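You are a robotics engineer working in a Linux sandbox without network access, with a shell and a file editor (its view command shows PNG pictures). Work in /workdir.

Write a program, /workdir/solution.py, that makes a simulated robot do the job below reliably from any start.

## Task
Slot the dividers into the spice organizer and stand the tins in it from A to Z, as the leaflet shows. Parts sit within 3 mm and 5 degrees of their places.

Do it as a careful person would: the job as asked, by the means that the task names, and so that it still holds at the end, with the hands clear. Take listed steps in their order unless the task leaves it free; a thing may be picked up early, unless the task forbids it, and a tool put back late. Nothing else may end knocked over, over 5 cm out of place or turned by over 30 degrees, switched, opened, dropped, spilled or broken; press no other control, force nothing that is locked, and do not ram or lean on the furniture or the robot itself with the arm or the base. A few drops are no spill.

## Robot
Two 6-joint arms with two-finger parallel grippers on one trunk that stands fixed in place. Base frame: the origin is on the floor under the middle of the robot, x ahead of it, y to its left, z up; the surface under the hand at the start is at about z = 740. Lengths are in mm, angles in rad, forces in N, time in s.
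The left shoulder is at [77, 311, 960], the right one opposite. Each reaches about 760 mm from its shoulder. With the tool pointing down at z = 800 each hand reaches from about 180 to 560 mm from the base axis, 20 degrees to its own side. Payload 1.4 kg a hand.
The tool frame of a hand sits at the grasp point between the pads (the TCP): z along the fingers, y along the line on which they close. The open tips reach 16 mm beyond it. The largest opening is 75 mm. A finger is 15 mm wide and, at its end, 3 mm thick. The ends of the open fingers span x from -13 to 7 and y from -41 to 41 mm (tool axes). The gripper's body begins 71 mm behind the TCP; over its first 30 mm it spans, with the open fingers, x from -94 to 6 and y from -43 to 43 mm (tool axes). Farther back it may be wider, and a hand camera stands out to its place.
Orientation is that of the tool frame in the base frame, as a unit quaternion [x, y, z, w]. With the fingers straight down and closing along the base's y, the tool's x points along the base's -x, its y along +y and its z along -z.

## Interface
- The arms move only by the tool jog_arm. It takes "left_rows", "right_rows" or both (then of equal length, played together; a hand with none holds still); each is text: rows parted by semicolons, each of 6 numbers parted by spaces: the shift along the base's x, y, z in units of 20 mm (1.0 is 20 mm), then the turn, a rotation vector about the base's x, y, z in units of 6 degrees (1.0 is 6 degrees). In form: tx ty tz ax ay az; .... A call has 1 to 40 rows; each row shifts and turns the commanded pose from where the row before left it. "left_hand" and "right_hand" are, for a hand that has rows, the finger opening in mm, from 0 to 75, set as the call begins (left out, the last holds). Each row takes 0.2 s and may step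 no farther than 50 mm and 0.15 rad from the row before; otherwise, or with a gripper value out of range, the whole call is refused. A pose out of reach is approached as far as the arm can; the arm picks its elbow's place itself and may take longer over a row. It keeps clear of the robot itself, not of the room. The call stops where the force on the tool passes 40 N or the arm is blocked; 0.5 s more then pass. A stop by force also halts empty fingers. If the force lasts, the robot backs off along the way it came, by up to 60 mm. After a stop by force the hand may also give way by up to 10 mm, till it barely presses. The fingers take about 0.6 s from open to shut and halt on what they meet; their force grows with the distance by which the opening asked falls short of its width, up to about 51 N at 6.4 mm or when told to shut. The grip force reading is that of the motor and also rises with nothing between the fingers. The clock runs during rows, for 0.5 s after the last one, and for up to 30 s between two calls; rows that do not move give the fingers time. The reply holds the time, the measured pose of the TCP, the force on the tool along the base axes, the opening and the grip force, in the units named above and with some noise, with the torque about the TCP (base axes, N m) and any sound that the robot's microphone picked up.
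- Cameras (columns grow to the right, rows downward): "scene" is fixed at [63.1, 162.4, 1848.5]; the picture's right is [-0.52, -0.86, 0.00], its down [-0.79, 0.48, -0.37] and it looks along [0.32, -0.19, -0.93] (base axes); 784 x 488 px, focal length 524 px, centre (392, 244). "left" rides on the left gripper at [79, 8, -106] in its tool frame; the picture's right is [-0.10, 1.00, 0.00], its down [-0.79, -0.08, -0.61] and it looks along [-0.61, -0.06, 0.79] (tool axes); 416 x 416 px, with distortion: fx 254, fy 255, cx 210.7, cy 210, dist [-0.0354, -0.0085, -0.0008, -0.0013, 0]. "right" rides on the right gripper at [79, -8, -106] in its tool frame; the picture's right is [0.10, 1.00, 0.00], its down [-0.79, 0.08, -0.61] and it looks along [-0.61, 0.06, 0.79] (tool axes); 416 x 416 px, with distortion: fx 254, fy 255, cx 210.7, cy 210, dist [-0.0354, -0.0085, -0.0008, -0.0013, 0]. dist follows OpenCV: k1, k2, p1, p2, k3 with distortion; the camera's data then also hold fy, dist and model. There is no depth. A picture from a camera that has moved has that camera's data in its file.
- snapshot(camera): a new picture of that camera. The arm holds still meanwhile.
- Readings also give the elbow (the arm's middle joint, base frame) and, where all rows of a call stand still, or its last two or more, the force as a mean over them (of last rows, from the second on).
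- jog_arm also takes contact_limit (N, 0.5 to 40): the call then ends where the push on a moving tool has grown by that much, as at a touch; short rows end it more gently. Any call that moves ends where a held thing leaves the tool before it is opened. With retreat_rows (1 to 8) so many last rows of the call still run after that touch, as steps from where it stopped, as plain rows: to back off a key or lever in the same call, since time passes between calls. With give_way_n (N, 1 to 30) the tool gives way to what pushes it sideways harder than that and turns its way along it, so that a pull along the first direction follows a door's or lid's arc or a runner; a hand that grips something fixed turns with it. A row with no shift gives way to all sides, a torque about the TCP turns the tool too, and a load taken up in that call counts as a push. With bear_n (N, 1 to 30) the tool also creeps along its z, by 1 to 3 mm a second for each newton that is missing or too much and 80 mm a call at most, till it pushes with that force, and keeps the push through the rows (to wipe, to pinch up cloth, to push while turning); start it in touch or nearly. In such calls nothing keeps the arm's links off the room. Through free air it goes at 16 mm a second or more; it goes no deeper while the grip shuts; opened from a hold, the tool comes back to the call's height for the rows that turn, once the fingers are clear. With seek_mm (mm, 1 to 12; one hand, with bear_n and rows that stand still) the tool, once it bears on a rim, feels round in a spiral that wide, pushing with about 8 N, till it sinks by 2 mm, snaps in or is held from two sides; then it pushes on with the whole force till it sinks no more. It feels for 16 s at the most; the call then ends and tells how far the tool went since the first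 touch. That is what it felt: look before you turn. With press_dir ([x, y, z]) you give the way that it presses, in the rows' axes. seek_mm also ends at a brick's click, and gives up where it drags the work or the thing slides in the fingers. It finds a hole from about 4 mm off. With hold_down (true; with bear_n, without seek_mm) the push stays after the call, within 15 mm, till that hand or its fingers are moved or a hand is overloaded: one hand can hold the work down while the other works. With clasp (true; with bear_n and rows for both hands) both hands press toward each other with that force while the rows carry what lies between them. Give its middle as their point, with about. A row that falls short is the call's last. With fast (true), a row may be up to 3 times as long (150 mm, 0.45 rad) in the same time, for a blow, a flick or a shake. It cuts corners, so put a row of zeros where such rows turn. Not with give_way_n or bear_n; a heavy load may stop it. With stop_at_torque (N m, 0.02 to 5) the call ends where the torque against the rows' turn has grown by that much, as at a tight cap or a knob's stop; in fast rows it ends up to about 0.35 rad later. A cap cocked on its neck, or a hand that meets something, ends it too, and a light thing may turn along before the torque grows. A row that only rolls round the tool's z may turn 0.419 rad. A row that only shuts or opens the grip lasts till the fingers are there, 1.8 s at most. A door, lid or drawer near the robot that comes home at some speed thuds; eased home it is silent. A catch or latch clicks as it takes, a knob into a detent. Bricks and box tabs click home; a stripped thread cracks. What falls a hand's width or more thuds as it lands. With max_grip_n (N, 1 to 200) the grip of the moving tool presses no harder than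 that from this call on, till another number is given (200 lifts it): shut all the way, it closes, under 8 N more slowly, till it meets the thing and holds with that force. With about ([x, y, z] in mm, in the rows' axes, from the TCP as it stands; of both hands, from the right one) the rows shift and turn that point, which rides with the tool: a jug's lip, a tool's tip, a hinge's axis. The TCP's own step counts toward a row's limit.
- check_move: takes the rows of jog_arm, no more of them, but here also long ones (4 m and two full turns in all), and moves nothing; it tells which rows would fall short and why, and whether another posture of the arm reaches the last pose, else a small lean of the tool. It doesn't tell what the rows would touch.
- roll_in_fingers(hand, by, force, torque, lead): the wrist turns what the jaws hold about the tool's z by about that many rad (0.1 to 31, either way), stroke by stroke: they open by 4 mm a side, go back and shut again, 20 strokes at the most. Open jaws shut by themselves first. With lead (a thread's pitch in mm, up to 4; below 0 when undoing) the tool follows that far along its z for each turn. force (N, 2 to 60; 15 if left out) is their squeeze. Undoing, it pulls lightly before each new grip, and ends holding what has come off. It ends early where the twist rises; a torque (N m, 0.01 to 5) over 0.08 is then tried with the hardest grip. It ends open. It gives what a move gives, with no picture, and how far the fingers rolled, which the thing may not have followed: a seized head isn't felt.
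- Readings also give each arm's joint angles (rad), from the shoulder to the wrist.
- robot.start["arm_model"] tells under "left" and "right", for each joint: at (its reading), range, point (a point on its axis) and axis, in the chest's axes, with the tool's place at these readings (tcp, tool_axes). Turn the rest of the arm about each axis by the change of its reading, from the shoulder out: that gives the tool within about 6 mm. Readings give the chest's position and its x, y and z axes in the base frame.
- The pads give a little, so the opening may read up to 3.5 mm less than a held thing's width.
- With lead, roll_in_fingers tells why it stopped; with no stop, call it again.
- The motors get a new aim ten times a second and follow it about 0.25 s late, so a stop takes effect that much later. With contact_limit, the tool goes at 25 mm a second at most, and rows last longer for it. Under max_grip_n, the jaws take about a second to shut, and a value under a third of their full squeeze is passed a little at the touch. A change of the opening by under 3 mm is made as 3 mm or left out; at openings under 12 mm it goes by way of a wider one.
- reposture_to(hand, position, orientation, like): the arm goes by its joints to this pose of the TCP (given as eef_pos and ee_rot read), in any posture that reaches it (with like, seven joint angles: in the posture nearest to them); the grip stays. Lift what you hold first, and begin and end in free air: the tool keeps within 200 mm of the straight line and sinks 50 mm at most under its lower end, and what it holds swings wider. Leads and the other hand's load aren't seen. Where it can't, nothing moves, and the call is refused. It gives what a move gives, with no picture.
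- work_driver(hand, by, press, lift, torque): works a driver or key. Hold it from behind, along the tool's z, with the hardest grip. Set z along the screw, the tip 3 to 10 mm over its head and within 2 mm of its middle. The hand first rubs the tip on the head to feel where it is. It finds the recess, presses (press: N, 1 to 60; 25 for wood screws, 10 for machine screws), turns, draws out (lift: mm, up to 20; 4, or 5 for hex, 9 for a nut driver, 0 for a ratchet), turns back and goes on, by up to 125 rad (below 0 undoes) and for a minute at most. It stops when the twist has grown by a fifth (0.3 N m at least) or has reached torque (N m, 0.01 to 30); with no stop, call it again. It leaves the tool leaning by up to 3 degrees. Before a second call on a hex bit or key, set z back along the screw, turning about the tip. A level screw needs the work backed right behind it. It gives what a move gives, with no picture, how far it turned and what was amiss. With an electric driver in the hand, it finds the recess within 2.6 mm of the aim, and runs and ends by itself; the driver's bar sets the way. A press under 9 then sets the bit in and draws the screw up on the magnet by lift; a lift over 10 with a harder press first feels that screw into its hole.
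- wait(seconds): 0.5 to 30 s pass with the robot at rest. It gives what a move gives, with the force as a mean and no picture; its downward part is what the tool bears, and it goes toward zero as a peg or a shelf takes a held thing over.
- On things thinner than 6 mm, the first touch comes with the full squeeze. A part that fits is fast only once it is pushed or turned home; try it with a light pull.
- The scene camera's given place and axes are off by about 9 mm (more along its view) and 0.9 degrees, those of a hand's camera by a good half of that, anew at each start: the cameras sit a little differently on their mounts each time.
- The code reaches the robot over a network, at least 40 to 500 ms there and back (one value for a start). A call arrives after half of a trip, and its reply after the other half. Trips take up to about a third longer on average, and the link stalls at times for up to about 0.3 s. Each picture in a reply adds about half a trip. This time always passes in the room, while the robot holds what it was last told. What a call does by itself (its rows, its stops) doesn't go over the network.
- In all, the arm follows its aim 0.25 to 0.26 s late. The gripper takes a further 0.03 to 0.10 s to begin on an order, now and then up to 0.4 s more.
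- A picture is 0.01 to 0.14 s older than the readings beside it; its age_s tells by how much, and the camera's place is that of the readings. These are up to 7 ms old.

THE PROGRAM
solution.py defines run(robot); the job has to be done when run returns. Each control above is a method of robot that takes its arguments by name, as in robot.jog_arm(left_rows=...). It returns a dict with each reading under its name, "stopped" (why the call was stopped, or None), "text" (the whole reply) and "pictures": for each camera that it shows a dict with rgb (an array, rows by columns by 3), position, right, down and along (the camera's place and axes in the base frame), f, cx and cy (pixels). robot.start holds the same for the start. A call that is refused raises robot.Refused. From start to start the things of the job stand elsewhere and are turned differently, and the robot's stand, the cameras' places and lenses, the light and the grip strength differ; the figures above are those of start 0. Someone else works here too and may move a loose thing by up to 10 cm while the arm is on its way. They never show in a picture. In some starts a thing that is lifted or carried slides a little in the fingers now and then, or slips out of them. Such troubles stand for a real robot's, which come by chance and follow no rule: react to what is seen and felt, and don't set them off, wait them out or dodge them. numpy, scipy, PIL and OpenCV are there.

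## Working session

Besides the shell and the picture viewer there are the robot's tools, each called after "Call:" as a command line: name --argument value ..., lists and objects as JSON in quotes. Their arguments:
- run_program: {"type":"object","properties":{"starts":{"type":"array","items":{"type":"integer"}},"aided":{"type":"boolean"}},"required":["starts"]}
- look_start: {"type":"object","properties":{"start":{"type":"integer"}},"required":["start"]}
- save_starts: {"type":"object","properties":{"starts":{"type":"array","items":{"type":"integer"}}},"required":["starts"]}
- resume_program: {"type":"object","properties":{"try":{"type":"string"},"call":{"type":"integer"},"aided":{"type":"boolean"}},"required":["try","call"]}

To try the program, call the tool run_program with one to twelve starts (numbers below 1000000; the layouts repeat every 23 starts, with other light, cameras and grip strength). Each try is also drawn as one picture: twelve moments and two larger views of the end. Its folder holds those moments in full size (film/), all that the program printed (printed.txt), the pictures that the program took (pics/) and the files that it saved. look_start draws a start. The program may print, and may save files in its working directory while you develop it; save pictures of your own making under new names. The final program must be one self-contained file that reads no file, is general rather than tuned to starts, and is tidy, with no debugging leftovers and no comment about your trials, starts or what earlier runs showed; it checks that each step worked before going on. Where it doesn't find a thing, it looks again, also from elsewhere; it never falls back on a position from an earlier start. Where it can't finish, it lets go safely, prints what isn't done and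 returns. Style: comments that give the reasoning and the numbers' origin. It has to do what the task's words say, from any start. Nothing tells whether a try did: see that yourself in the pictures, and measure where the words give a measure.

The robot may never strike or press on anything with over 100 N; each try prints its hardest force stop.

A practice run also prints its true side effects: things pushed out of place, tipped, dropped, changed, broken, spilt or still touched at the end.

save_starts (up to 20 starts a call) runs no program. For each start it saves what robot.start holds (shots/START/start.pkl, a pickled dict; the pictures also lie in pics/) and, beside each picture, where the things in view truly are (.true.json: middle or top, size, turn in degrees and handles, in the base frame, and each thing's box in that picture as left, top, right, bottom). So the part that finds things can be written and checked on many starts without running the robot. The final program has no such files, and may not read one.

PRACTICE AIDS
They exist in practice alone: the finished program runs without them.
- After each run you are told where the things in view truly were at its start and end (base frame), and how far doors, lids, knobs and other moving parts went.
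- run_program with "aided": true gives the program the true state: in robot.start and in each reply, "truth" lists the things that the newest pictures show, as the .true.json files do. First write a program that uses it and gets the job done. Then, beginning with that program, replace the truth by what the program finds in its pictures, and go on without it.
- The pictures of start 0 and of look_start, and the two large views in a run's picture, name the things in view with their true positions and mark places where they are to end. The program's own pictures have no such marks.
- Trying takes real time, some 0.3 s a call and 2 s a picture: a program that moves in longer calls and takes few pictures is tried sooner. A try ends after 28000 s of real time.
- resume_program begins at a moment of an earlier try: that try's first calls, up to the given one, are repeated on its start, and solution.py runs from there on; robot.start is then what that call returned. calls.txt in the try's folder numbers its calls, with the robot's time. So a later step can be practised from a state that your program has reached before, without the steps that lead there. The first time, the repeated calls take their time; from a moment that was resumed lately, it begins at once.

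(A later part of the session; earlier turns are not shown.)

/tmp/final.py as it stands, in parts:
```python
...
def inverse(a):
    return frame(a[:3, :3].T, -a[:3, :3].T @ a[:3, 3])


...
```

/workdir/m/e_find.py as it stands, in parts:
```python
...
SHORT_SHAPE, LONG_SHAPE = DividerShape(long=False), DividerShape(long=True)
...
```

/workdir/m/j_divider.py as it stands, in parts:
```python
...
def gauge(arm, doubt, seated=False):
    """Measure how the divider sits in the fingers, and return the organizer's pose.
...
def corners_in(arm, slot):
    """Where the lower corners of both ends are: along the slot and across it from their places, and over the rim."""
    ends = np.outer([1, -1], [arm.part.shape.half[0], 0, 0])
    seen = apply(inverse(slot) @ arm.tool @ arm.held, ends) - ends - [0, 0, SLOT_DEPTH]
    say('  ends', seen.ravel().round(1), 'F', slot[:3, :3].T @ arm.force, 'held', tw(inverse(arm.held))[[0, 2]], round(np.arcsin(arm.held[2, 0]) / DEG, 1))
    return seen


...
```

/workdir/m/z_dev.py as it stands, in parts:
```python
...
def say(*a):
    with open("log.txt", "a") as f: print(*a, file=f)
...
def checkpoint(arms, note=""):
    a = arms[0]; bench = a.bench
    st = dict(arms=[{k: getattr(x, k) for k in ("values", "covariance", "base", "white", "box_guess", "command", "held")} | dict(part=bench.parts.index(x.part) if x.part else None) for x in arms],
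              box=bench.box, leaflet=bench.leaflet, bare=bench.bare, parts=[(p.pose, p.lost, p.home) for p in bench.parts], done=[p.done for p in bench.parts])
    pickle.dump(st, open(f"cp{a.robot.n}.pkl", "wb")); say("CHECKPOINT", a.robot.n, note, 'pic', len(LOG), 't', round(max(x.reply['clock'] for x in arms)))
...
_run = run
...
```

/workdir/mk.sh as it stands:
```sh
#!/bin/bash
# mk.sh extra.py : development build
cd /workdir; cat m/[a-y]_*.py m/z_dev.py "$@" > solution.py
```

View /workdir/v/s.png

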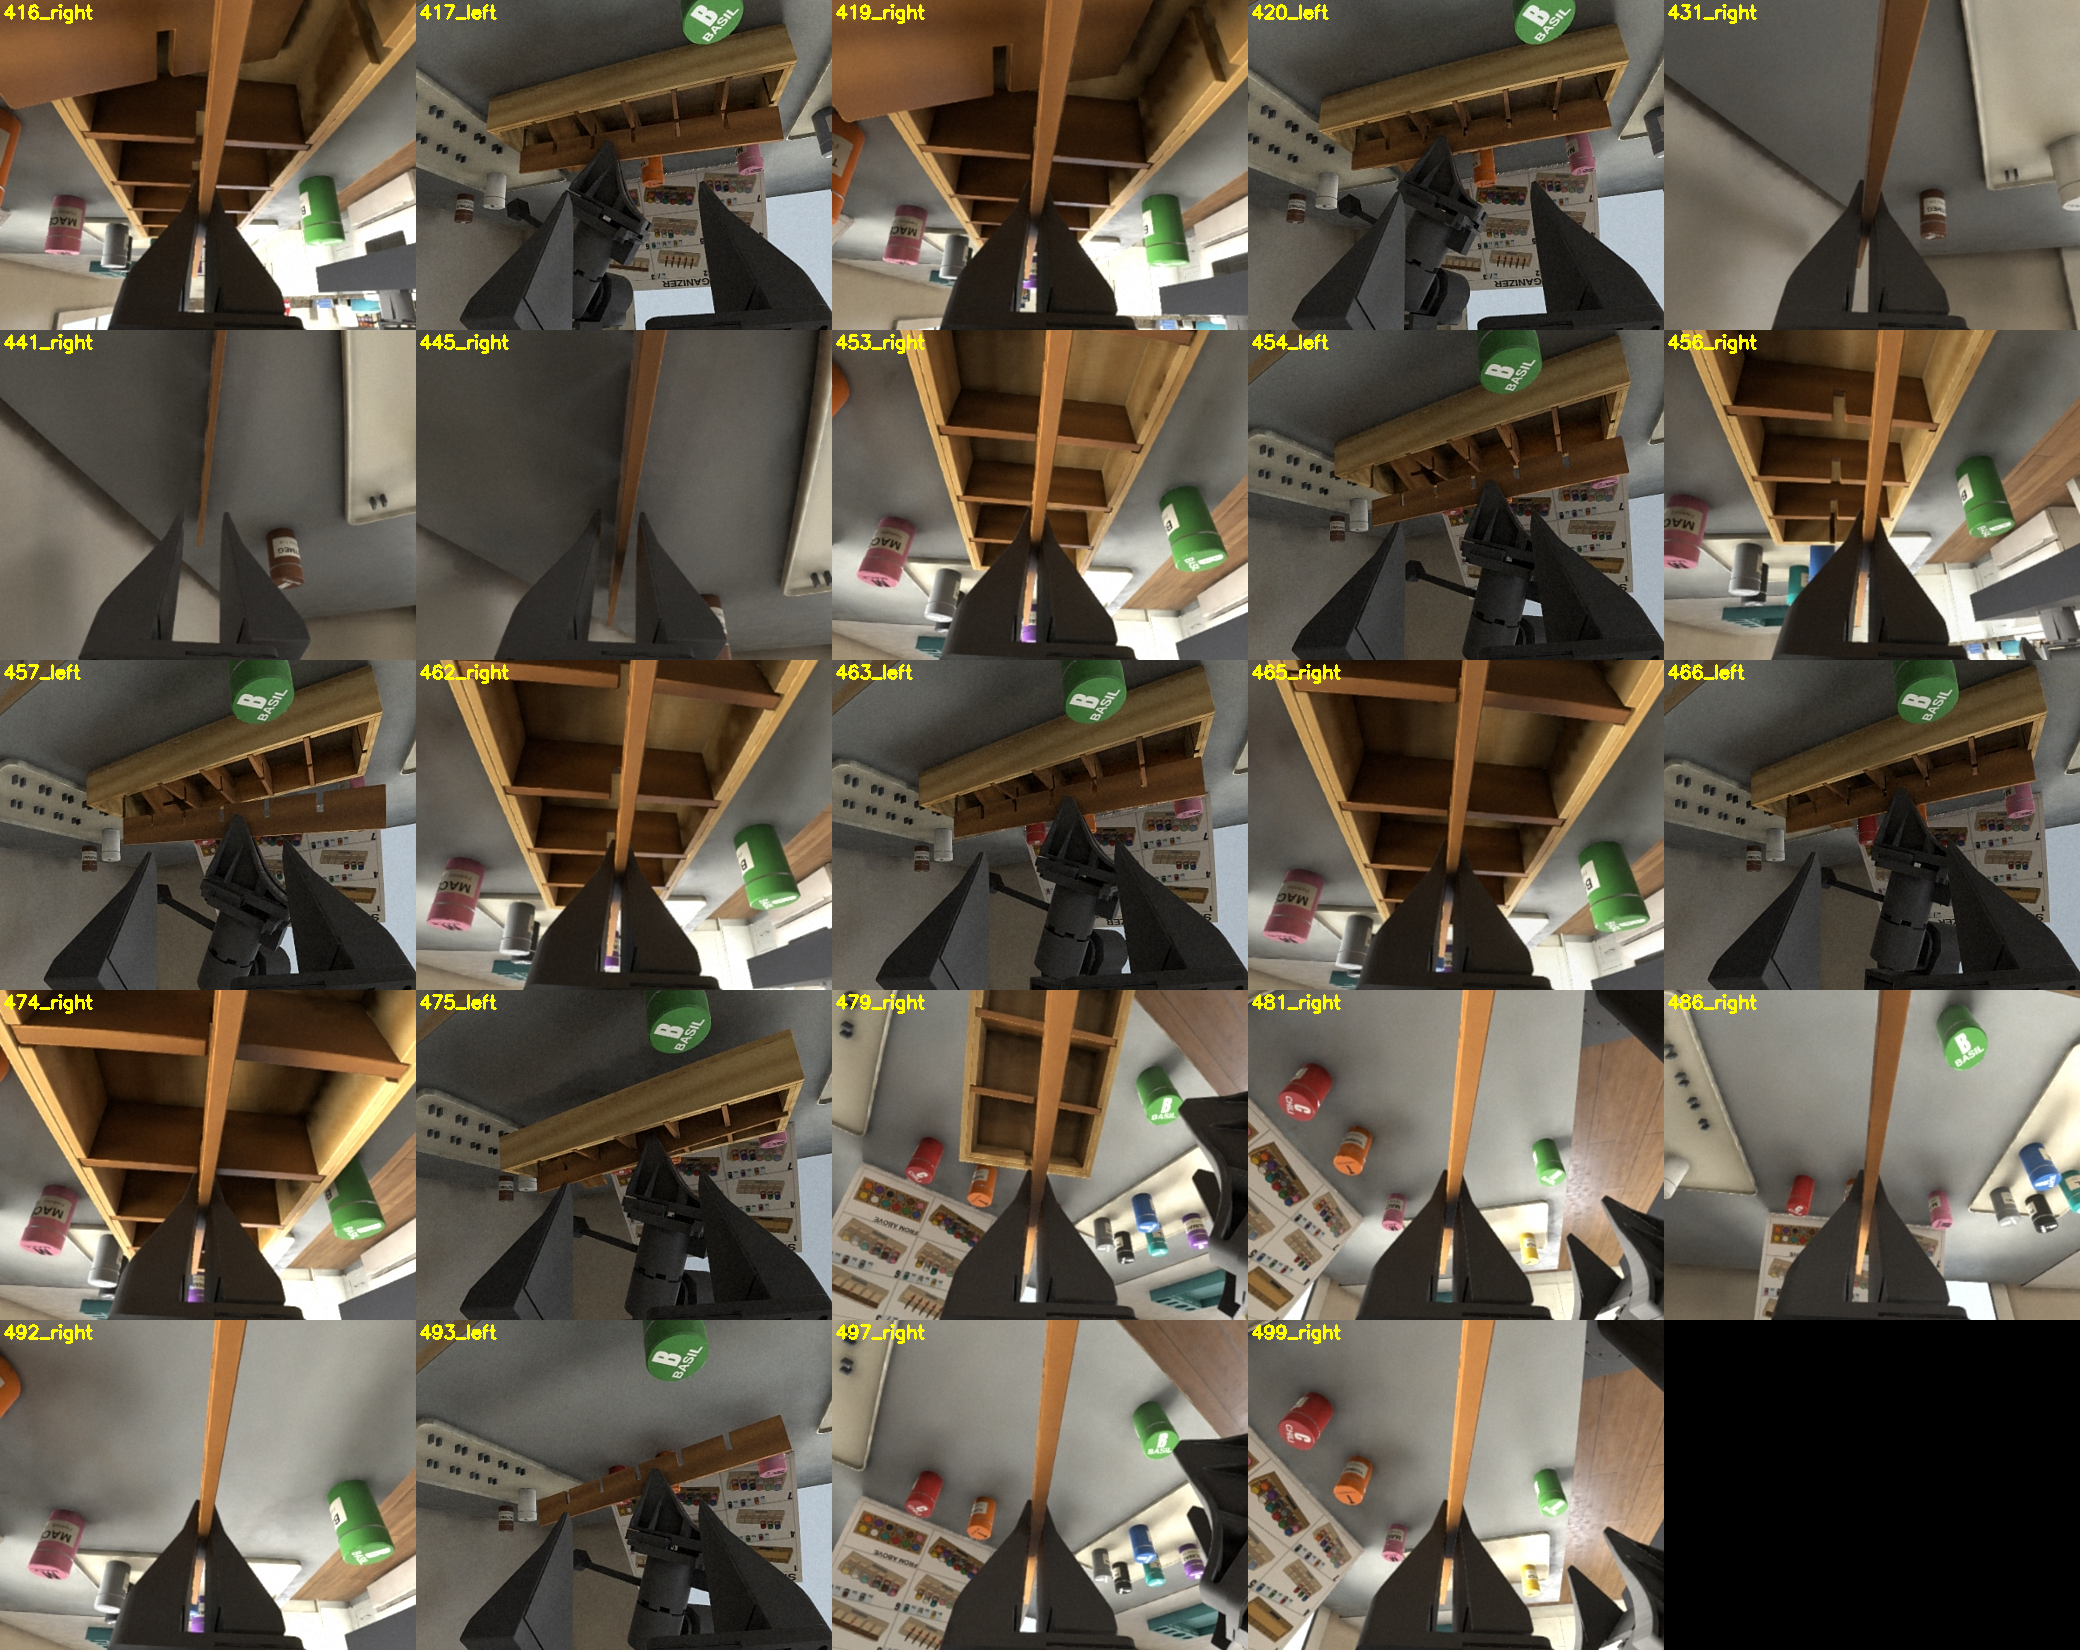

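```bash
cd /workdir && cp -r m m_old6 && cat > x22.py <<'E'

_push_home = push_home
class Stop(BaseException): pass
def tell(arm, note):
    r = arm.robot.snapshot(camera=arm.other.hand)
    say('  TRUTH', note, [(t['name'][:5], np.round(t['centre'], 1).tolist(), np.round(t['foot_top_z'], 1).tolist(), round(t['yaw'], 1)) for t in r.get('truth') or [] if 'tin' not in t['name']])
def push_home(arm, slot):
    if arm.part.shape is LONG_SHAPE: checkpoint([arm.other, arm] if arm.hand == 'right' else [arm, arm.other], 'before push')
    ok = _push_home(arm, slot)
    if arm.part.shape is LONG_SHAPE:
        tell(arm, ok)
        corners_in(arm, slot)
        corners_in(arm, gauge(arm, 1.5, seated=True) @ inverse(arm.bench.box) @ slot)
        raise Stop()
    return ok
def main(robot):
    try: _run(robot)
    except Stop: pass
E
./mk.sh x22.py; cat m/i_take.py
```

```text
# ---------------------------------------------------------------- taking a part and letting it go

PAD = np.array([-3.0, 0.0, 6.0])         # the middle of a finger's pad in the tool frame


def grip_at(x, z, lean, roll=0):
    """The tool's pose in a part's frame that puts the pads' middle at this point, with the camera on the +x side."""
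    return pose(x, 0, z) @ turn("x", roll * DEG) @ hand_pose(np.zeros(3), np.pi, lean * DEG) @ pose(*-PAD)


def crosswise(grip):
    """Whether the jaws close along the part's height: on a divider's edges or a tin's ends."""
    return abs(grip[2, 1]) > 0.7


def squared(grip, shape):
    """What becomes of a grip as the jaws centre the part and turn it square."""
    axis, pad = 2 if crosswise(grip) else 1, apply(grip, PAD)
    pad[axis] = shape.height / 2 * crosswise(grip)
    rotation, _ = Rotation.align_vectors(np.eye(3)[axis] * np.sign(grip[axis, 1]), grip[:3, 1])
    return frame(rotation.as_matrix() @ grip[:3, :3], pad) @ pose(*-PAD)


def filled(picture, place, shape):
    """The share of a divider's inside that has its colour."""
    pixels = picture.pixels_of(apply(place, shape.core))[None]
    shown = picture.shows(pixels)
    return shape.likeness(picture.sample(pixels))[shown].sum() / (shown.sum() + 1)


def sight(arm, picture, part, doubt):
    """Correct the pose of the part that is to be taken; doubt is how far off it may be."""
    round_one, shape = part.shape is TIN_SHAPE, outside_box(part.shape, arm.bench, part, part.pose)
    if lies(part.pose):
        spread = lying_spread(part.shape, part.pose, doubt)
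    else:
        spread = spread_of((doubt, doubt, min(doubt, 3)), (0.4, 0.4, 0.01 if round_one else doubt / 2))
    if round_one:
        found, fit = locate_tin(picture, part.pose, spread, shape)
        say('   sight', getattr(picture, 'index', ''), round(fit.share, 2), round(fit.support), tw(inverse(part.pose) @ found))
    else:
        found, fit = locate(picture, part.pose, shape, spread, search=doubt > 2)
    if not round_one: say('   filled', filled(picture, found, part.shape))
    if fit.share < 0.22 or not (round_one or filled(picture, found, part.shape) > 0.4):
        part.lost = True
        raise Trouble(f"the {part.name} is not where it was")
    part.pose = levelled(found)


def check_room(arm, part, picture, place, grip):
    """Make sure that no tin has been put where the hand is about to go."""
    notice_tins(arm.bench, [picture])
    if clearance(place @ grip, arm.spheres(), arm.bench.solids(but=[part]), foot=-np.inf) < -2:
        raise Trouble(f"something stands in the way of the {part.name}")


def before(place, grip, distance):
    """The tool's pose so far short of a grip: straight above it, or back along the fingers if the part is askew."""
    return place @ grip @ pose(z=-distance) if lies(place) else pose(z=distance) @ place @ grip


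def approach(arm, part, grip):
    """Bring the open fingers round a part. Returns the grip as it is seen to be."""
    arm.slide(before(part.pose, grip, 35), rest=0)
    for _ in range(3):
        if arm.slide(part.pose @ grip, step=8, rest=3) == "out of reach":
            # The robot keeps the hand off its own deck; the open jaws leave room to stand a little aside.
            arm.slide(pose(x=4) @ arm.aim, pose(x=4) @ part.pose @ grip, step=8, rest=3)
        sight(arm, arm.look(), part, 2)
        seen = inverse(part.pose) @ arm.tool
        say('  at grasp', tw(inverse(grip) @ seen))
        if np.abs(seen - grip)[:3, 3].max() < 7:         # half a pad's width
            return seen
    raise Trouble(f"the fingers do not get round the {part.name}")


def grasp(arm, part, grip, opening):
    """Close the fingers on a part that has just been sighted."""
    seen = approach(arm, part, grip)
    arm.grip(0)
    if abs(arm.opening + 1 - (part.shape.height if crosswise(grip) else 2 * part.shape.half[1])) > 3:
        say('  width', arm.opening)
        arm.grip(opening)
        part.lost = True
        raise Trouble(f"the fingers missed the {part.name}")
    arm.part, arm.held = part, inverse(squared(seen, part.shape))


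def take(arm, part, place, grip, opening):
    """Grasp a part and lift it. The place is its pose, turned so that the grip fits it."""
    hover, steep = arm.raised(before(place, grip, 45 * lies(place))), lies(place) or lean_of(grip) < 32 * DEG
    # From a hand that leans far, the camera sees the lids edge-on; so it first looks from higher up.
    first = None if steep else viewpoint(arm, apply(place, (0, 0, 50)), 200, yaw_of(hover), 25 * DEG, arm.bench.solids())
    arm.travel(hover if first is None else first, opening=opening)
    picture = arm.look()
    part.home, part.pose = None, place
    part.lost = part.shape is TIN_SHAPE and not lies(place)      # a standing tin has to be recognised once more
    check_room(arm, part, picture, place, grip)
    if part.lost or apart(part.pose, place) > 15:
        raise Trouble(f"the {part.name} is not where it was")
    part.pose = pose(*(part.pose - place)[:3, 3]) @ place
    if first is not None:
        arm.travel(arm.raised(part.pose @ grip))
        picture = arm.look()
    sight(arm, picture, part, 3 if part.shape is TIN_SHAPE else 4.5)
    if posture_cost(arm, part.pose @ grip) > posture_cost(arm, place @ grip) + 1.5:
        raise Trouble(f"the {part.name} is harder to reach than it seemed")
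    grasp(arm, part, grip, opening)
    arm.slide(pose(z=14) @ arm.aim, step=3, rest=0, touching=True)
    arm.rise()


def touch_down(arm, place, deepest):
    """Lower the held part until the tool stays behind its command by more than friction explains."""
    for depth in np.arange(1, deepest + 1, 2):
        arm.slide(pose(z=-depth) @ place @ inverse(arm.held), step=2, touching=True)
        if (arm.tool - arm.aim)[2, 3] > 3:
            break
    say('  down', depth, (arm.tool - arm.aim)[:3, 3], tw(inverse(place) @ arm.tool @ arm.held))


def let_go(arm, opening, home=None):
    """Take the push off, open, and rise out of the way."""
    if np.linalg.norm((arm.tool - arm.aim)[:3, 3]) > 0.5:
        arm.slide(arm.tool, step=3, rest=0)
    part, arm.part = arm.part, None
    part.pose, part.home = levelled(arm.tool @ arm.held) if home is None else arm.bench.box @ home, home
    arm.grip(opening)
    arm.rise()


def sliding(arm, doubt):
    """The spread of a part's pose in the fingers: it can only slide and turn between the pads."""
    pad = pose(*apply(inverse(arm.held), PAD))
    if arm.part.shape is TIN_SHAPE:
        return adjoint(pad) @ spread_of((doubt, 0.5, doubt), (0.5, doubt, 0.01))
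    return adjoint(pad) @ spread_of((doubt, 0.2, doubt), (0.1, doubt * 40 / arm.part.shape.half[0], 0.05))


def gauge_tin(arm):
    """Measure how the tin sits in the fingers. Returns the picture, with the tin left out."""
    picture = arm.look().develop()
    found, _ = locate_tin(picture, picture.tool @ arm.held, sliding(arm, 3), slides=(0, 7, 14, 21))
    say('  held', getattr(picture, 'index', ''), round(_.share, 2), round(_.support), (lambda pad: tw(inverse(picture.tool @ arm.held @ pad) @ found @ pad))(pose(*apply(inverse(arm.held), PAD))))
    arm.held = inverse(picture.tool) @ found
    picture.cover_part(TIN_SHAPE, found)
    return picture


def set_down(arm, spot):
    """Put the held part on a bare spot, from which it can be taken with another grip or hand."""
    arm.travel(arm.raised(spot @ inverse(arm.held)))
    picture = gauge_tin(arm) if arm.part.shape is TIN_SHAPE and not crosswise(inverse(arm.held)) else arm.look()
    check_room(arm, arm.part, picture, spot, inverse(arm.held))
    arm.slide(*[pose(z=z) @ spot @ inverse(arm.held) for z in (60, 12)])
    arm.slide(pose(z=6) @ spot @ inverse(arm.held), step=3)
    touch_down(arm, pose(z=4) @ spot, 18)        # the spot may be on the table or on a tray
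    let_go(arm, min(arm.opening + 17, 75))


# ---------------------------------------------------------------- standing the tins in

def stand_in(arm, home, opening):
    """Stand the held tin in its cell."""
    bench, tin = arm.bench, arm.part
    arm.travel(arm.raised(bench.box @ home @ inverse(arm.held)))
    box = locate_box(gauge_tin(arm), bench)
    bench.move_box(box)
    above = [box @ home @ pose(z=z) @ inverse(arm.held) for z in (TIN_HEIGHT + 5, SLOT_DEPTH + 8, SLOT_DEPTH - 10, 1.5)]
    arm.slide(above[0], rest=0)
    for stop in above[1:3]:
        arm.slide(stop, step=6, touching=True)
        say('  entry', (arm.tool - stop)[:3, 3])
        if (arm.tool - stop)[2, 3] > 6:
            raise Trouble(f"the {tin.name} caught on something over its cell")
    # Pressed on the floor, the soft wrist would skid it forward; so it is let go just short of that.
    arm.settle(above[3], step=6)
    say('  down', (arm.tool - above[3])[:3, 3])
    if (arm.tool - above[3])[2, 3] > 8:
        raise Trouble(f"the {tin.name} does not get down to the floor")
    let_go(arm, opening, home)


def tin_in_box(picture, bench, tin, box):
    """The pose in the organizer's frame of a tin that stands in its cell; None if it is not there.

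    One picture tells a tin's distance only roughly. Here the floor's known height makes up for that.
    """
    outside = Partly(TIN_SHAPE, box_shape(bench, but=tin).blocks, tin.home)
    guess = box @ pose(z=0.7) @ tin.home         # the rounded rims make the organizer appear this much too low
    found, fit = locate_tin(picture, guess, spread_of((2.5, 2.5, 0.3), (0.1, 0.1, 0.01)), outside)
    say('   inbox', getattr(picture, 'index', ''), round(fit.share, 2), round(fit.support))
    return pose(*(inverse(box) @ found - tin.home)[:2, 3]) @ tin.home if fit.share > 0.2 else None


TOLERANCE = 1.5                  # of the task's 3 mm; the rest is left for the error of measuring


def centre(arm, tin, home, grip, opening):
    """Shift a tin that stands in its cell until it is seen in the middle. The home is turned so that the grip fits it."""
    bench = arm.bench
    hover = arm.raised(bench.box @ home @ grip)
    if apart(arm.tool, hover) > 10 or abs(wrapped(yaw_of(arm.tool) - yaw_of(hover))) > 0.1:
        arm.travel(hover, opening=opening)
    bias = np.eye(4)
    for tries_left in (3, 2, 1, 0):
        picture = arm.look()
        box = locate_box(picture, bench)
        seen = tin_in_box(picture, bench, tin, box)
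        if seen is None:
            tin.home, tin.lost = None, True
            raise Trouble(f"the {tin.name} does not stand in its cell")
        if tin.inspected:        # several views knew better than this one
            bias, tin.inspected = pose(*(tin.home - seen)[:2, 3]), False
        tin.home = bias @ seen
        say('RESULT', tin.name, 3 - tries_left, (tin.home - home)[:2, 3])
        bench.move_box(box)
        tin.done = apart(tin.home, home) < (TOLERANCE if tries_left else 2.2)
        if tin.done or not tries_left:
            return
        error = (tin.home - home)[:3, 3]
        around = box @ pose(*error) @ home @ grip
        arm.slide(pose(z=25) @ around, rest=0)
        arm.settle(around, tolerance=1.5)
        # As they shut, the jaws push the tin to their middle.
        seen, tool = tin_in_box(arm.look(), bench, tin, box), arm.tool
        aside = 0 if seen is None else (inverse(tool) @ box @ seen)[1, 3]
        arm.grip(0)
        goal = pose(z=1.5) @ pose(*-box[:3, :3] @ error) @ tool @ pose(y=aside)
        arm.settle(goal, step=1, tolerance=0.5)
        say('  shift', round(aside, 1), (arm.tool - goal)[:3, 3])
        arm.grip(opening)
        arm.rise()


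def inspect(arms, bench, homes):
    """Measure all tins in the organizer once more, each from both arms' sides. Homes has each tin's proper place.

    A picture tells well where a tin is across the line of sight, and along it the worse the flatter it looks.
    """
    tins = [part for part in bench.parts if part.shape is TIN_SHAPE and part.home is not None]
    views = {tin: [] for tin in tins}
    for arm, x in product(arms, (-85, 85)):
        picture = arm.view(apply(bench.box, (x, 0, TIN_HEIGHT)), 230, 0, 5)
        box = None if picture is None else locate_box(picture, bench)
        for tin in tins if picture else ():
            lid = box @ pose(*tin.home[:3, 3]) @ pose(z=TIN_HEIGHT)
            if picture.shows(picture.pixels_of(apply(lid, ring(TIN_RADIUS, 0, TinShape.ROUND)))).all():
                views[tin].append((tin_in_box(picture, bench, tin, box), apply(inverse(lid), picture.camera[:3, 3])))
    for tin, seen in views.items():
        # The height of the lid is in doubt by 0.5 mm, which moves it along the line of sight.
        found = [(place[:2, 3], np.linalg.inv(0.1 * np.eye(2) + np.outer(*[0.5 * eye[:2] / eye[2]] * 2)) / (eye @ eye))
                 for place, eye in seen if place is not None]
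        if found:
            middle = np.linalg.solve(sum(weight for _, weight in found), sum(weight @ at for at, weight in found))
            say('INSPECT', tin.name, middle - homes[tin.name][:2, 3], 'was', (tin.home - homes[tin.name])[:2, 3], len(seen), np.array([at - middle for at, _ in found]).round(1).tolist())
            tin.home, tin.inspected = pose(*middle - tin.home[:2, 3]) @ tin.home, True
            tin.done = apart(tin.home, homes[tin.name]) < 1.8
        elif seen:
            say('INSPECT', tin.name, 'gone')
            tin.home, tin.lost, tin.done = None, True, False
    bench.move_box(bench.box)
```

Call:
run_program --starts '[180]' --aided true

```text
start 180: the program ran to its end; ended at 553 s after 250 calls; force stops 0; side effects: spices long is still touched; picture: runs/058_start180/film.png
truly, at the start (base frame, mm): spice organizer middle [489.0, -52.0, 764.0], turned 88.0 degrees; short divider middle [370.0, -340.0, 764.0], turned -90.0 degrees; short divider middle [406.0, -340.0, 764.0], turned -90.0 degrees; short divider middle [442.0, -340.0, 764.0], turned -90.0 degrees; short divider middle [478.0, -340.0, 764.0], turned -90.0 degrees; short divider middle [514.0, -340.0, 764.0], turned -90.0 degrees; long divider middle [512.0, -448.0, 764.0], turned 0.0 degrees; anise tin middle [509.0, 225.0, 779.0], turned -151.0 degrees; basil tin middle [347.0, 35.0, 775.0], turned 135.0 degrees; chili tin middle [638.0, -163.0, 775.0], turned 54.0 degrees; dill tin middle [558.0, 331.0, 779.0], turned -94.0 degrees; fennel tin middle [610.0, -391.0, 779.0], turned 61.0 degrees; ginger tin middle [391.0, 328.0, 779.0], turned -50.0 degrees; mace tin middle [650.0, 107.0, 775.0], turned -1.0 degrees; nutmeg tin middle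 [686.0, -562.0, 775.0], turned -141.0 degrees; oregano tin middle [619.0, 225.0, 779.0], turned -134.0 degrees
truly, at the end (base frame, mm): spice organizer middle [489.0, -52.0, 764.0], turned 88.0 degrees; short divider middle [493.0, 58.0, 769.0], turned -2.0 degrees; short divider middle [491.0, 3.0, 769.0], turned -2.0 degrees; short divider middle [489.0, -52.0, 769.0], turned -2.0 degrees; short divider middle [487.0, -107.0, 769.0], turned -2.0 degrees; short divider middle [485.0, -162.0, 769.0], turned -2.0 degrees; long divider middle [489.0, -52.0, 769.0], turned 88.0 degrees; anise tin middle [509.0, 225.0, 779.0], turned -151.0 degrees; basil tin middle [347.0, 35.0, 775.0], turned 135.0 degrees; chili tin middle [638.0, -163.0, 775.0], turned 54.0 degrees; dill tin middle [558.0, 331.0, 779.0], turned -94.0 degrees; fennel tin middle [610.0, -391.0, 779.0], turned 61.0 degrees; ginger tin middle [391.0, 328.0, 779.0], turned -50.0 degrees; mace tin middle [650.0, 107.0, 775.0], turned -1.0 degrees; nutmeg tin middle [686.0, -562.0, 775.0], turned -141.0 degrees; oregano tin middle [619.0, 225.0, 779.0], turned -134.0 degrees
```

```bash
cd /workdir; cp final_v2.py solution.py; ls runs/058_start180; sed -n '/PLAN long/,$p' runs/058_start180/log.txt | cut -c1-600; tail -22 runs/058_start180/moves.txt | cut -c1-200; awk '$1>=214' runs/058_start180/calls.txt | tr '\n' ';'; echo; grep -h -A0 "depth 45" runs/05[0-4]*/log.txt runs/04*/log.txt | awk '{print $3, $4}' | sort | uniq -c | sort -k2,2n -k3,3n | tr '\n' ';'
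```

```text
calls.pkl
calls.txt
cp126.pkl
cp157.pkl
cp188.pkl
cp219.pkl
cp244.pkl
cp54.pkl
cp95.pkl
film
film.png
log.pkl
log.txt
moves.txt
pics
printed.txt
solution.py
PLAN long divider right lean 20 x 28.0 roll 0 cost 4.6 True [ 504.68 -452.56]
   fit Partly 92 0.74 217 [ 1.2  -0.13 -1.62 -0.55 -0.03 -0.29]
   filled 0.9879089614092293
   fit Partly 93 0.51 147 [-0.57 -1.84  0.54  0.1  -0.08  0.21]
   filled 0.9654517822265625
  at grasp [ 1.62  0.02  0.32  0.15 -0.17  0.31]
watch -12 -2 45 320
   fit BoxShape 94 0.53 235 [ 0.   -0.55 -0.8   0.37  0.07  0.07]
   fit BoxShape 95 0.47 304 [-2.81 -2.3   3.78 -0.35  0.53  0.04]
   gauge 95 0 0.42 0.97 [ 0.51  0.07 -0.85  0.   -0.49  0.01]
   fit BoxShape 96 0.5 236 [-1.06 -0.87 -1.02  0.47  0.09 -0.15]
   fit BoxShape 97 0.54 381 [-1.62 -1.17  3.64 -0.17  0.52  0.25]
   gauge 97 0 0.58 0.95 [-0.16  0.05  0.7   0.    0.08 -0.01]
  ends [-10.   -4.6   7.6  -6.  -28.   53.9] F [ 1.21 -2.64 -0.62] held [34.14 28.66] -20.6
  hover 7.6
   fit BoxShape 98 0.54 242 [-0.92 -0.56 -1.03  0.15  0.19 -0.04]
   fit BoxShape 99 0.54 250 [-0.53 -1.18  3.99 -0.51  0.52  0.27]
   gauge 99 0 0.48 0.94 [ 0.23  0.03 -0.06  0.    0.02  0.  ]
  ends [ 0.3  0.  -8.   0.9 -8.3 10.8] F [-0.12  0.4  -0.5 ] held [33.9  28.73] -20.6
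  lags [-1.  6.]
   fit BoxShape 100 0.51 215 [ 1.41  0.69 -0.66  0.26  0.02  0.1 ]
   fit BoxShape 101 0.64 261 [-1.8  -1.89  3.86 -0.47  0.46  0.28]
   gauge 101 0 0.48 0.94 [-0.75  0.01 -1.14  0.01  0.05  0.  ]
  ends [  0.3   0.2 -13.4   0.3   0.   -6.6] F [-3.23  2.97 -0.29] held [34.62 29.89] -20.5
CHECKPOINT 244 before push pic 102 t 544
  depth 18 0 23.1 [-0.7 -0.4  0.6]
  depth 30 0 12.3 [-0.8 -0.4 -0.6]
  depth 45.2 0 -1.7 [-1.5 -1.   5.2]
  TRUTH True [('spice', [489.0, -52.0, 764.0], [740.0, 789.0], 88.0), ('short', [493.0, 58.0, 769.0], [749.0, 789.0], -2.0), ('short', [491.0, 3.0, 769.0], [749.0, 789.0], -2.0), ('short', [489.0, -52.0, 769.0], [749.0, 789.0], -2.0), ('short', [487.0, -107.0, 769.0], [749.0, 789.0], -2.0), ('short', [485.0, -162.0, 769.0], [749.0, 789.0], -2.0), ('long ', [489.0, -52.0, 769.0], [749.0, 789.0], 88.0)]
  ends [ -0.1   0.3 -43.4  -0.1   0.4 -40.5] F [ 1.06 -1.48  5.19] held [34.62 29.89] -20.5
   fit BoxShape 102 0.43 141 [-0.57  0.09 -1.53  0.32  0.06 -0.01]
   fit BoxShape 103 0.59 282 [-0.93 -2.07  3.6  -0.12  0.56  0.15]
   gauge 103 0 0.43 0.92 [-0.23 -0.02  0.25  0.   -0.1   0.  ]
  ends [ -0.3  -0.1 -41.5  -0.3   0.3 -38.8] F [ 1.07 -1.51  5.18] held [34.9  29.57] -20.6
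#212 465 r push_home 4 T lag [-0.5 -0.2  1.9] 1.0 F [ 0.  -0.3  1. ] w 4.3  
#213 467 r push_home 4 T lag [-0.1 -0.6  0.9] 1.0 F [ 0.2 -0.5  1. ] w 4.3  
#214 469 r push_home 6 T lag [-1.1  0.   4.6] 1.0 F [2.7 0.3 8. ] w 4.3  
#217 471 r let_go 2  lag [ 0.2 -0.8  1.5] 0.8 F [3.1 1.  3.3] w 4.3  
#218 473 r let_go 0  lag [ 0.3 -0.1  0.3] 0.2 F [-0.1  0.3  0.3] w 14.2  
#219 476 r rise 7  lag [-1.3  0.1 -1.8] 0.6 F [-0.1 -0.1 -0.8] w 14.2  
#220 480 r travel 15  lag [-0.1  1.6  0.3] 0.4 F [ 2.5 -0.6 -1. ] w 20.2  
#222 482 r approach 4  lag [ 1.2 -1.3  2.7] 0.4 F [0.  0.7 0.9] w 20.2  
#223 484 r approach 5  lag [-0.8  1.8 -0.3] 0.2 F [0.2 0.1 2.2] w 20.2  
#225 486 r grasp 0  lag [ 0.   0.  -0.1] 0.2 F [ 0.3 -0.4  0.8] w 4.3  
#226 488 r take 5 T lag [-0.1 -0.1 -3.2] 0.3 F [ 1.9 -0.8 -1.4] w 4.3  
#227 491 r rise 7  lag [ 0.2  0.3 -3.3] 0.3 F [ 1.1 -0.8 -1.6] w 4.3  
#228 499 l travel 30  lag [ 2.2  1.2 -1.7] 0.1 F [1.6 1.8 0.6] w 75.0  
#230 511 r travel 50  lag [ 0.3 -2.4  3.4] 0.5 F [-1.1 -0.6  0.1] w 4.3  
#231 518 l travel 28  lag [-1.1 -0.5  1.6] 0.3 F [-0.7  2.3  0.1] w 75.0  
#234 522 r thread 4  lag [ 0.5  2.  -0.2] 0.5 F [-2.7 -1.1 -0.6] w 4.3  
#237 526 r thread 3 T lag [-0.4 -1.6  0.8] 0.4 F [4.1 2.7 0.4] w 4.3  
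#239 538 r wipe 56 T lag [-0.3  3.2  2. ] 1.7 F [ 0.4  0.1 -0.5] w 4.3  
#242 544 r wipe 18 T lag [ 0.1  0.6 -0.3] 1.5 F [ 3.1  3.1 -0.3] w 4.3  
#245 548 r push_home 3 T lag [-0.   0.4  0.3] 1.0 F [-0.7 -0.4  0.6] w 4.3  
#246 550 r push_home 4 T lag [-0.1  0.9  1.7] 0.9 F [-0.8 -0.4 -0.6] w 4.3  
#247 552 r push_home 6 T lag [ 0.5 -0.2  3. ] 0.6 F [-1.5 -1.   5.2] w 4.3  
214 469.3 s jog_arm;215 469.4 s snapshot;216 469.7 s snapshot;217 471.0 s jog_arm;218 473.1 s jog_arm;219 475.6 s jog_arm;220 479.9 s jog_arm;221 480.1 s snapshot;222 482.0 s jog_arm;223 484.3 s jog_arm;224 484.5 s snapshot;225 486.5 s jog_arm;226 488.2 s jog_arm;227 490.7 s jog_arm;228 498.7 s jog_arm;229 507.5 s jog_arm;230 510.8 s jog_arm;231 517.7 s jog_arm;232 517.9 s snapshot;233 518.2 s snapshot;234 521.8 s jog_arm;235 522.0 s snapshot;236 522.5 s snapshot;237 525.5 s jog_arm;238 534.2 s jog_arm;239 538.1 s jog_arm;240 538.3 s snapshot;241 538.5 s snapshot;242 544.4 s jog_arm;243 544.5 s snapshot;244 544.8 s snapshot;245 548.1 s jog_arm;246 550.0 s jog_arm;247 552.3 s jog_arm;248 552.5 s snapshot;249 552.8 s snapshot;250 553.0 s snapshot;
      1 0 -2.0;      1 0 -1.9;      2 0 -1.8;      3 0 -1.7;      2 0 -1.6;      3 0 -1.5;      1 0 -1.4;      6 0 -1.3;      5 0 -1.2;      6 0 -1.1;      9 0 -1.0;     14 0 -0.9;     19 0 -0.8;     22 0 -0.7;     19 0 -0.6;     13 0 -0.5;     21 0 -0.4;     21 0 -0.3;      5 0 -0.2;      6 0 -0.1;      2 0 0.0;      3 0 -0.0;    199  ;      5 0 0.1;      1 0 0.2;      1 0 0.3;      2 0 0.4;      2 0 0.6;      1 0 1.2;      1 0 1.3;      1 0 1.9;      1 0 3.4;      1 0 10.9;      1 1 1.2;      1 1 3.2;      1 1 10.7;      1 2 3.1;      1 2 10.5;
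```

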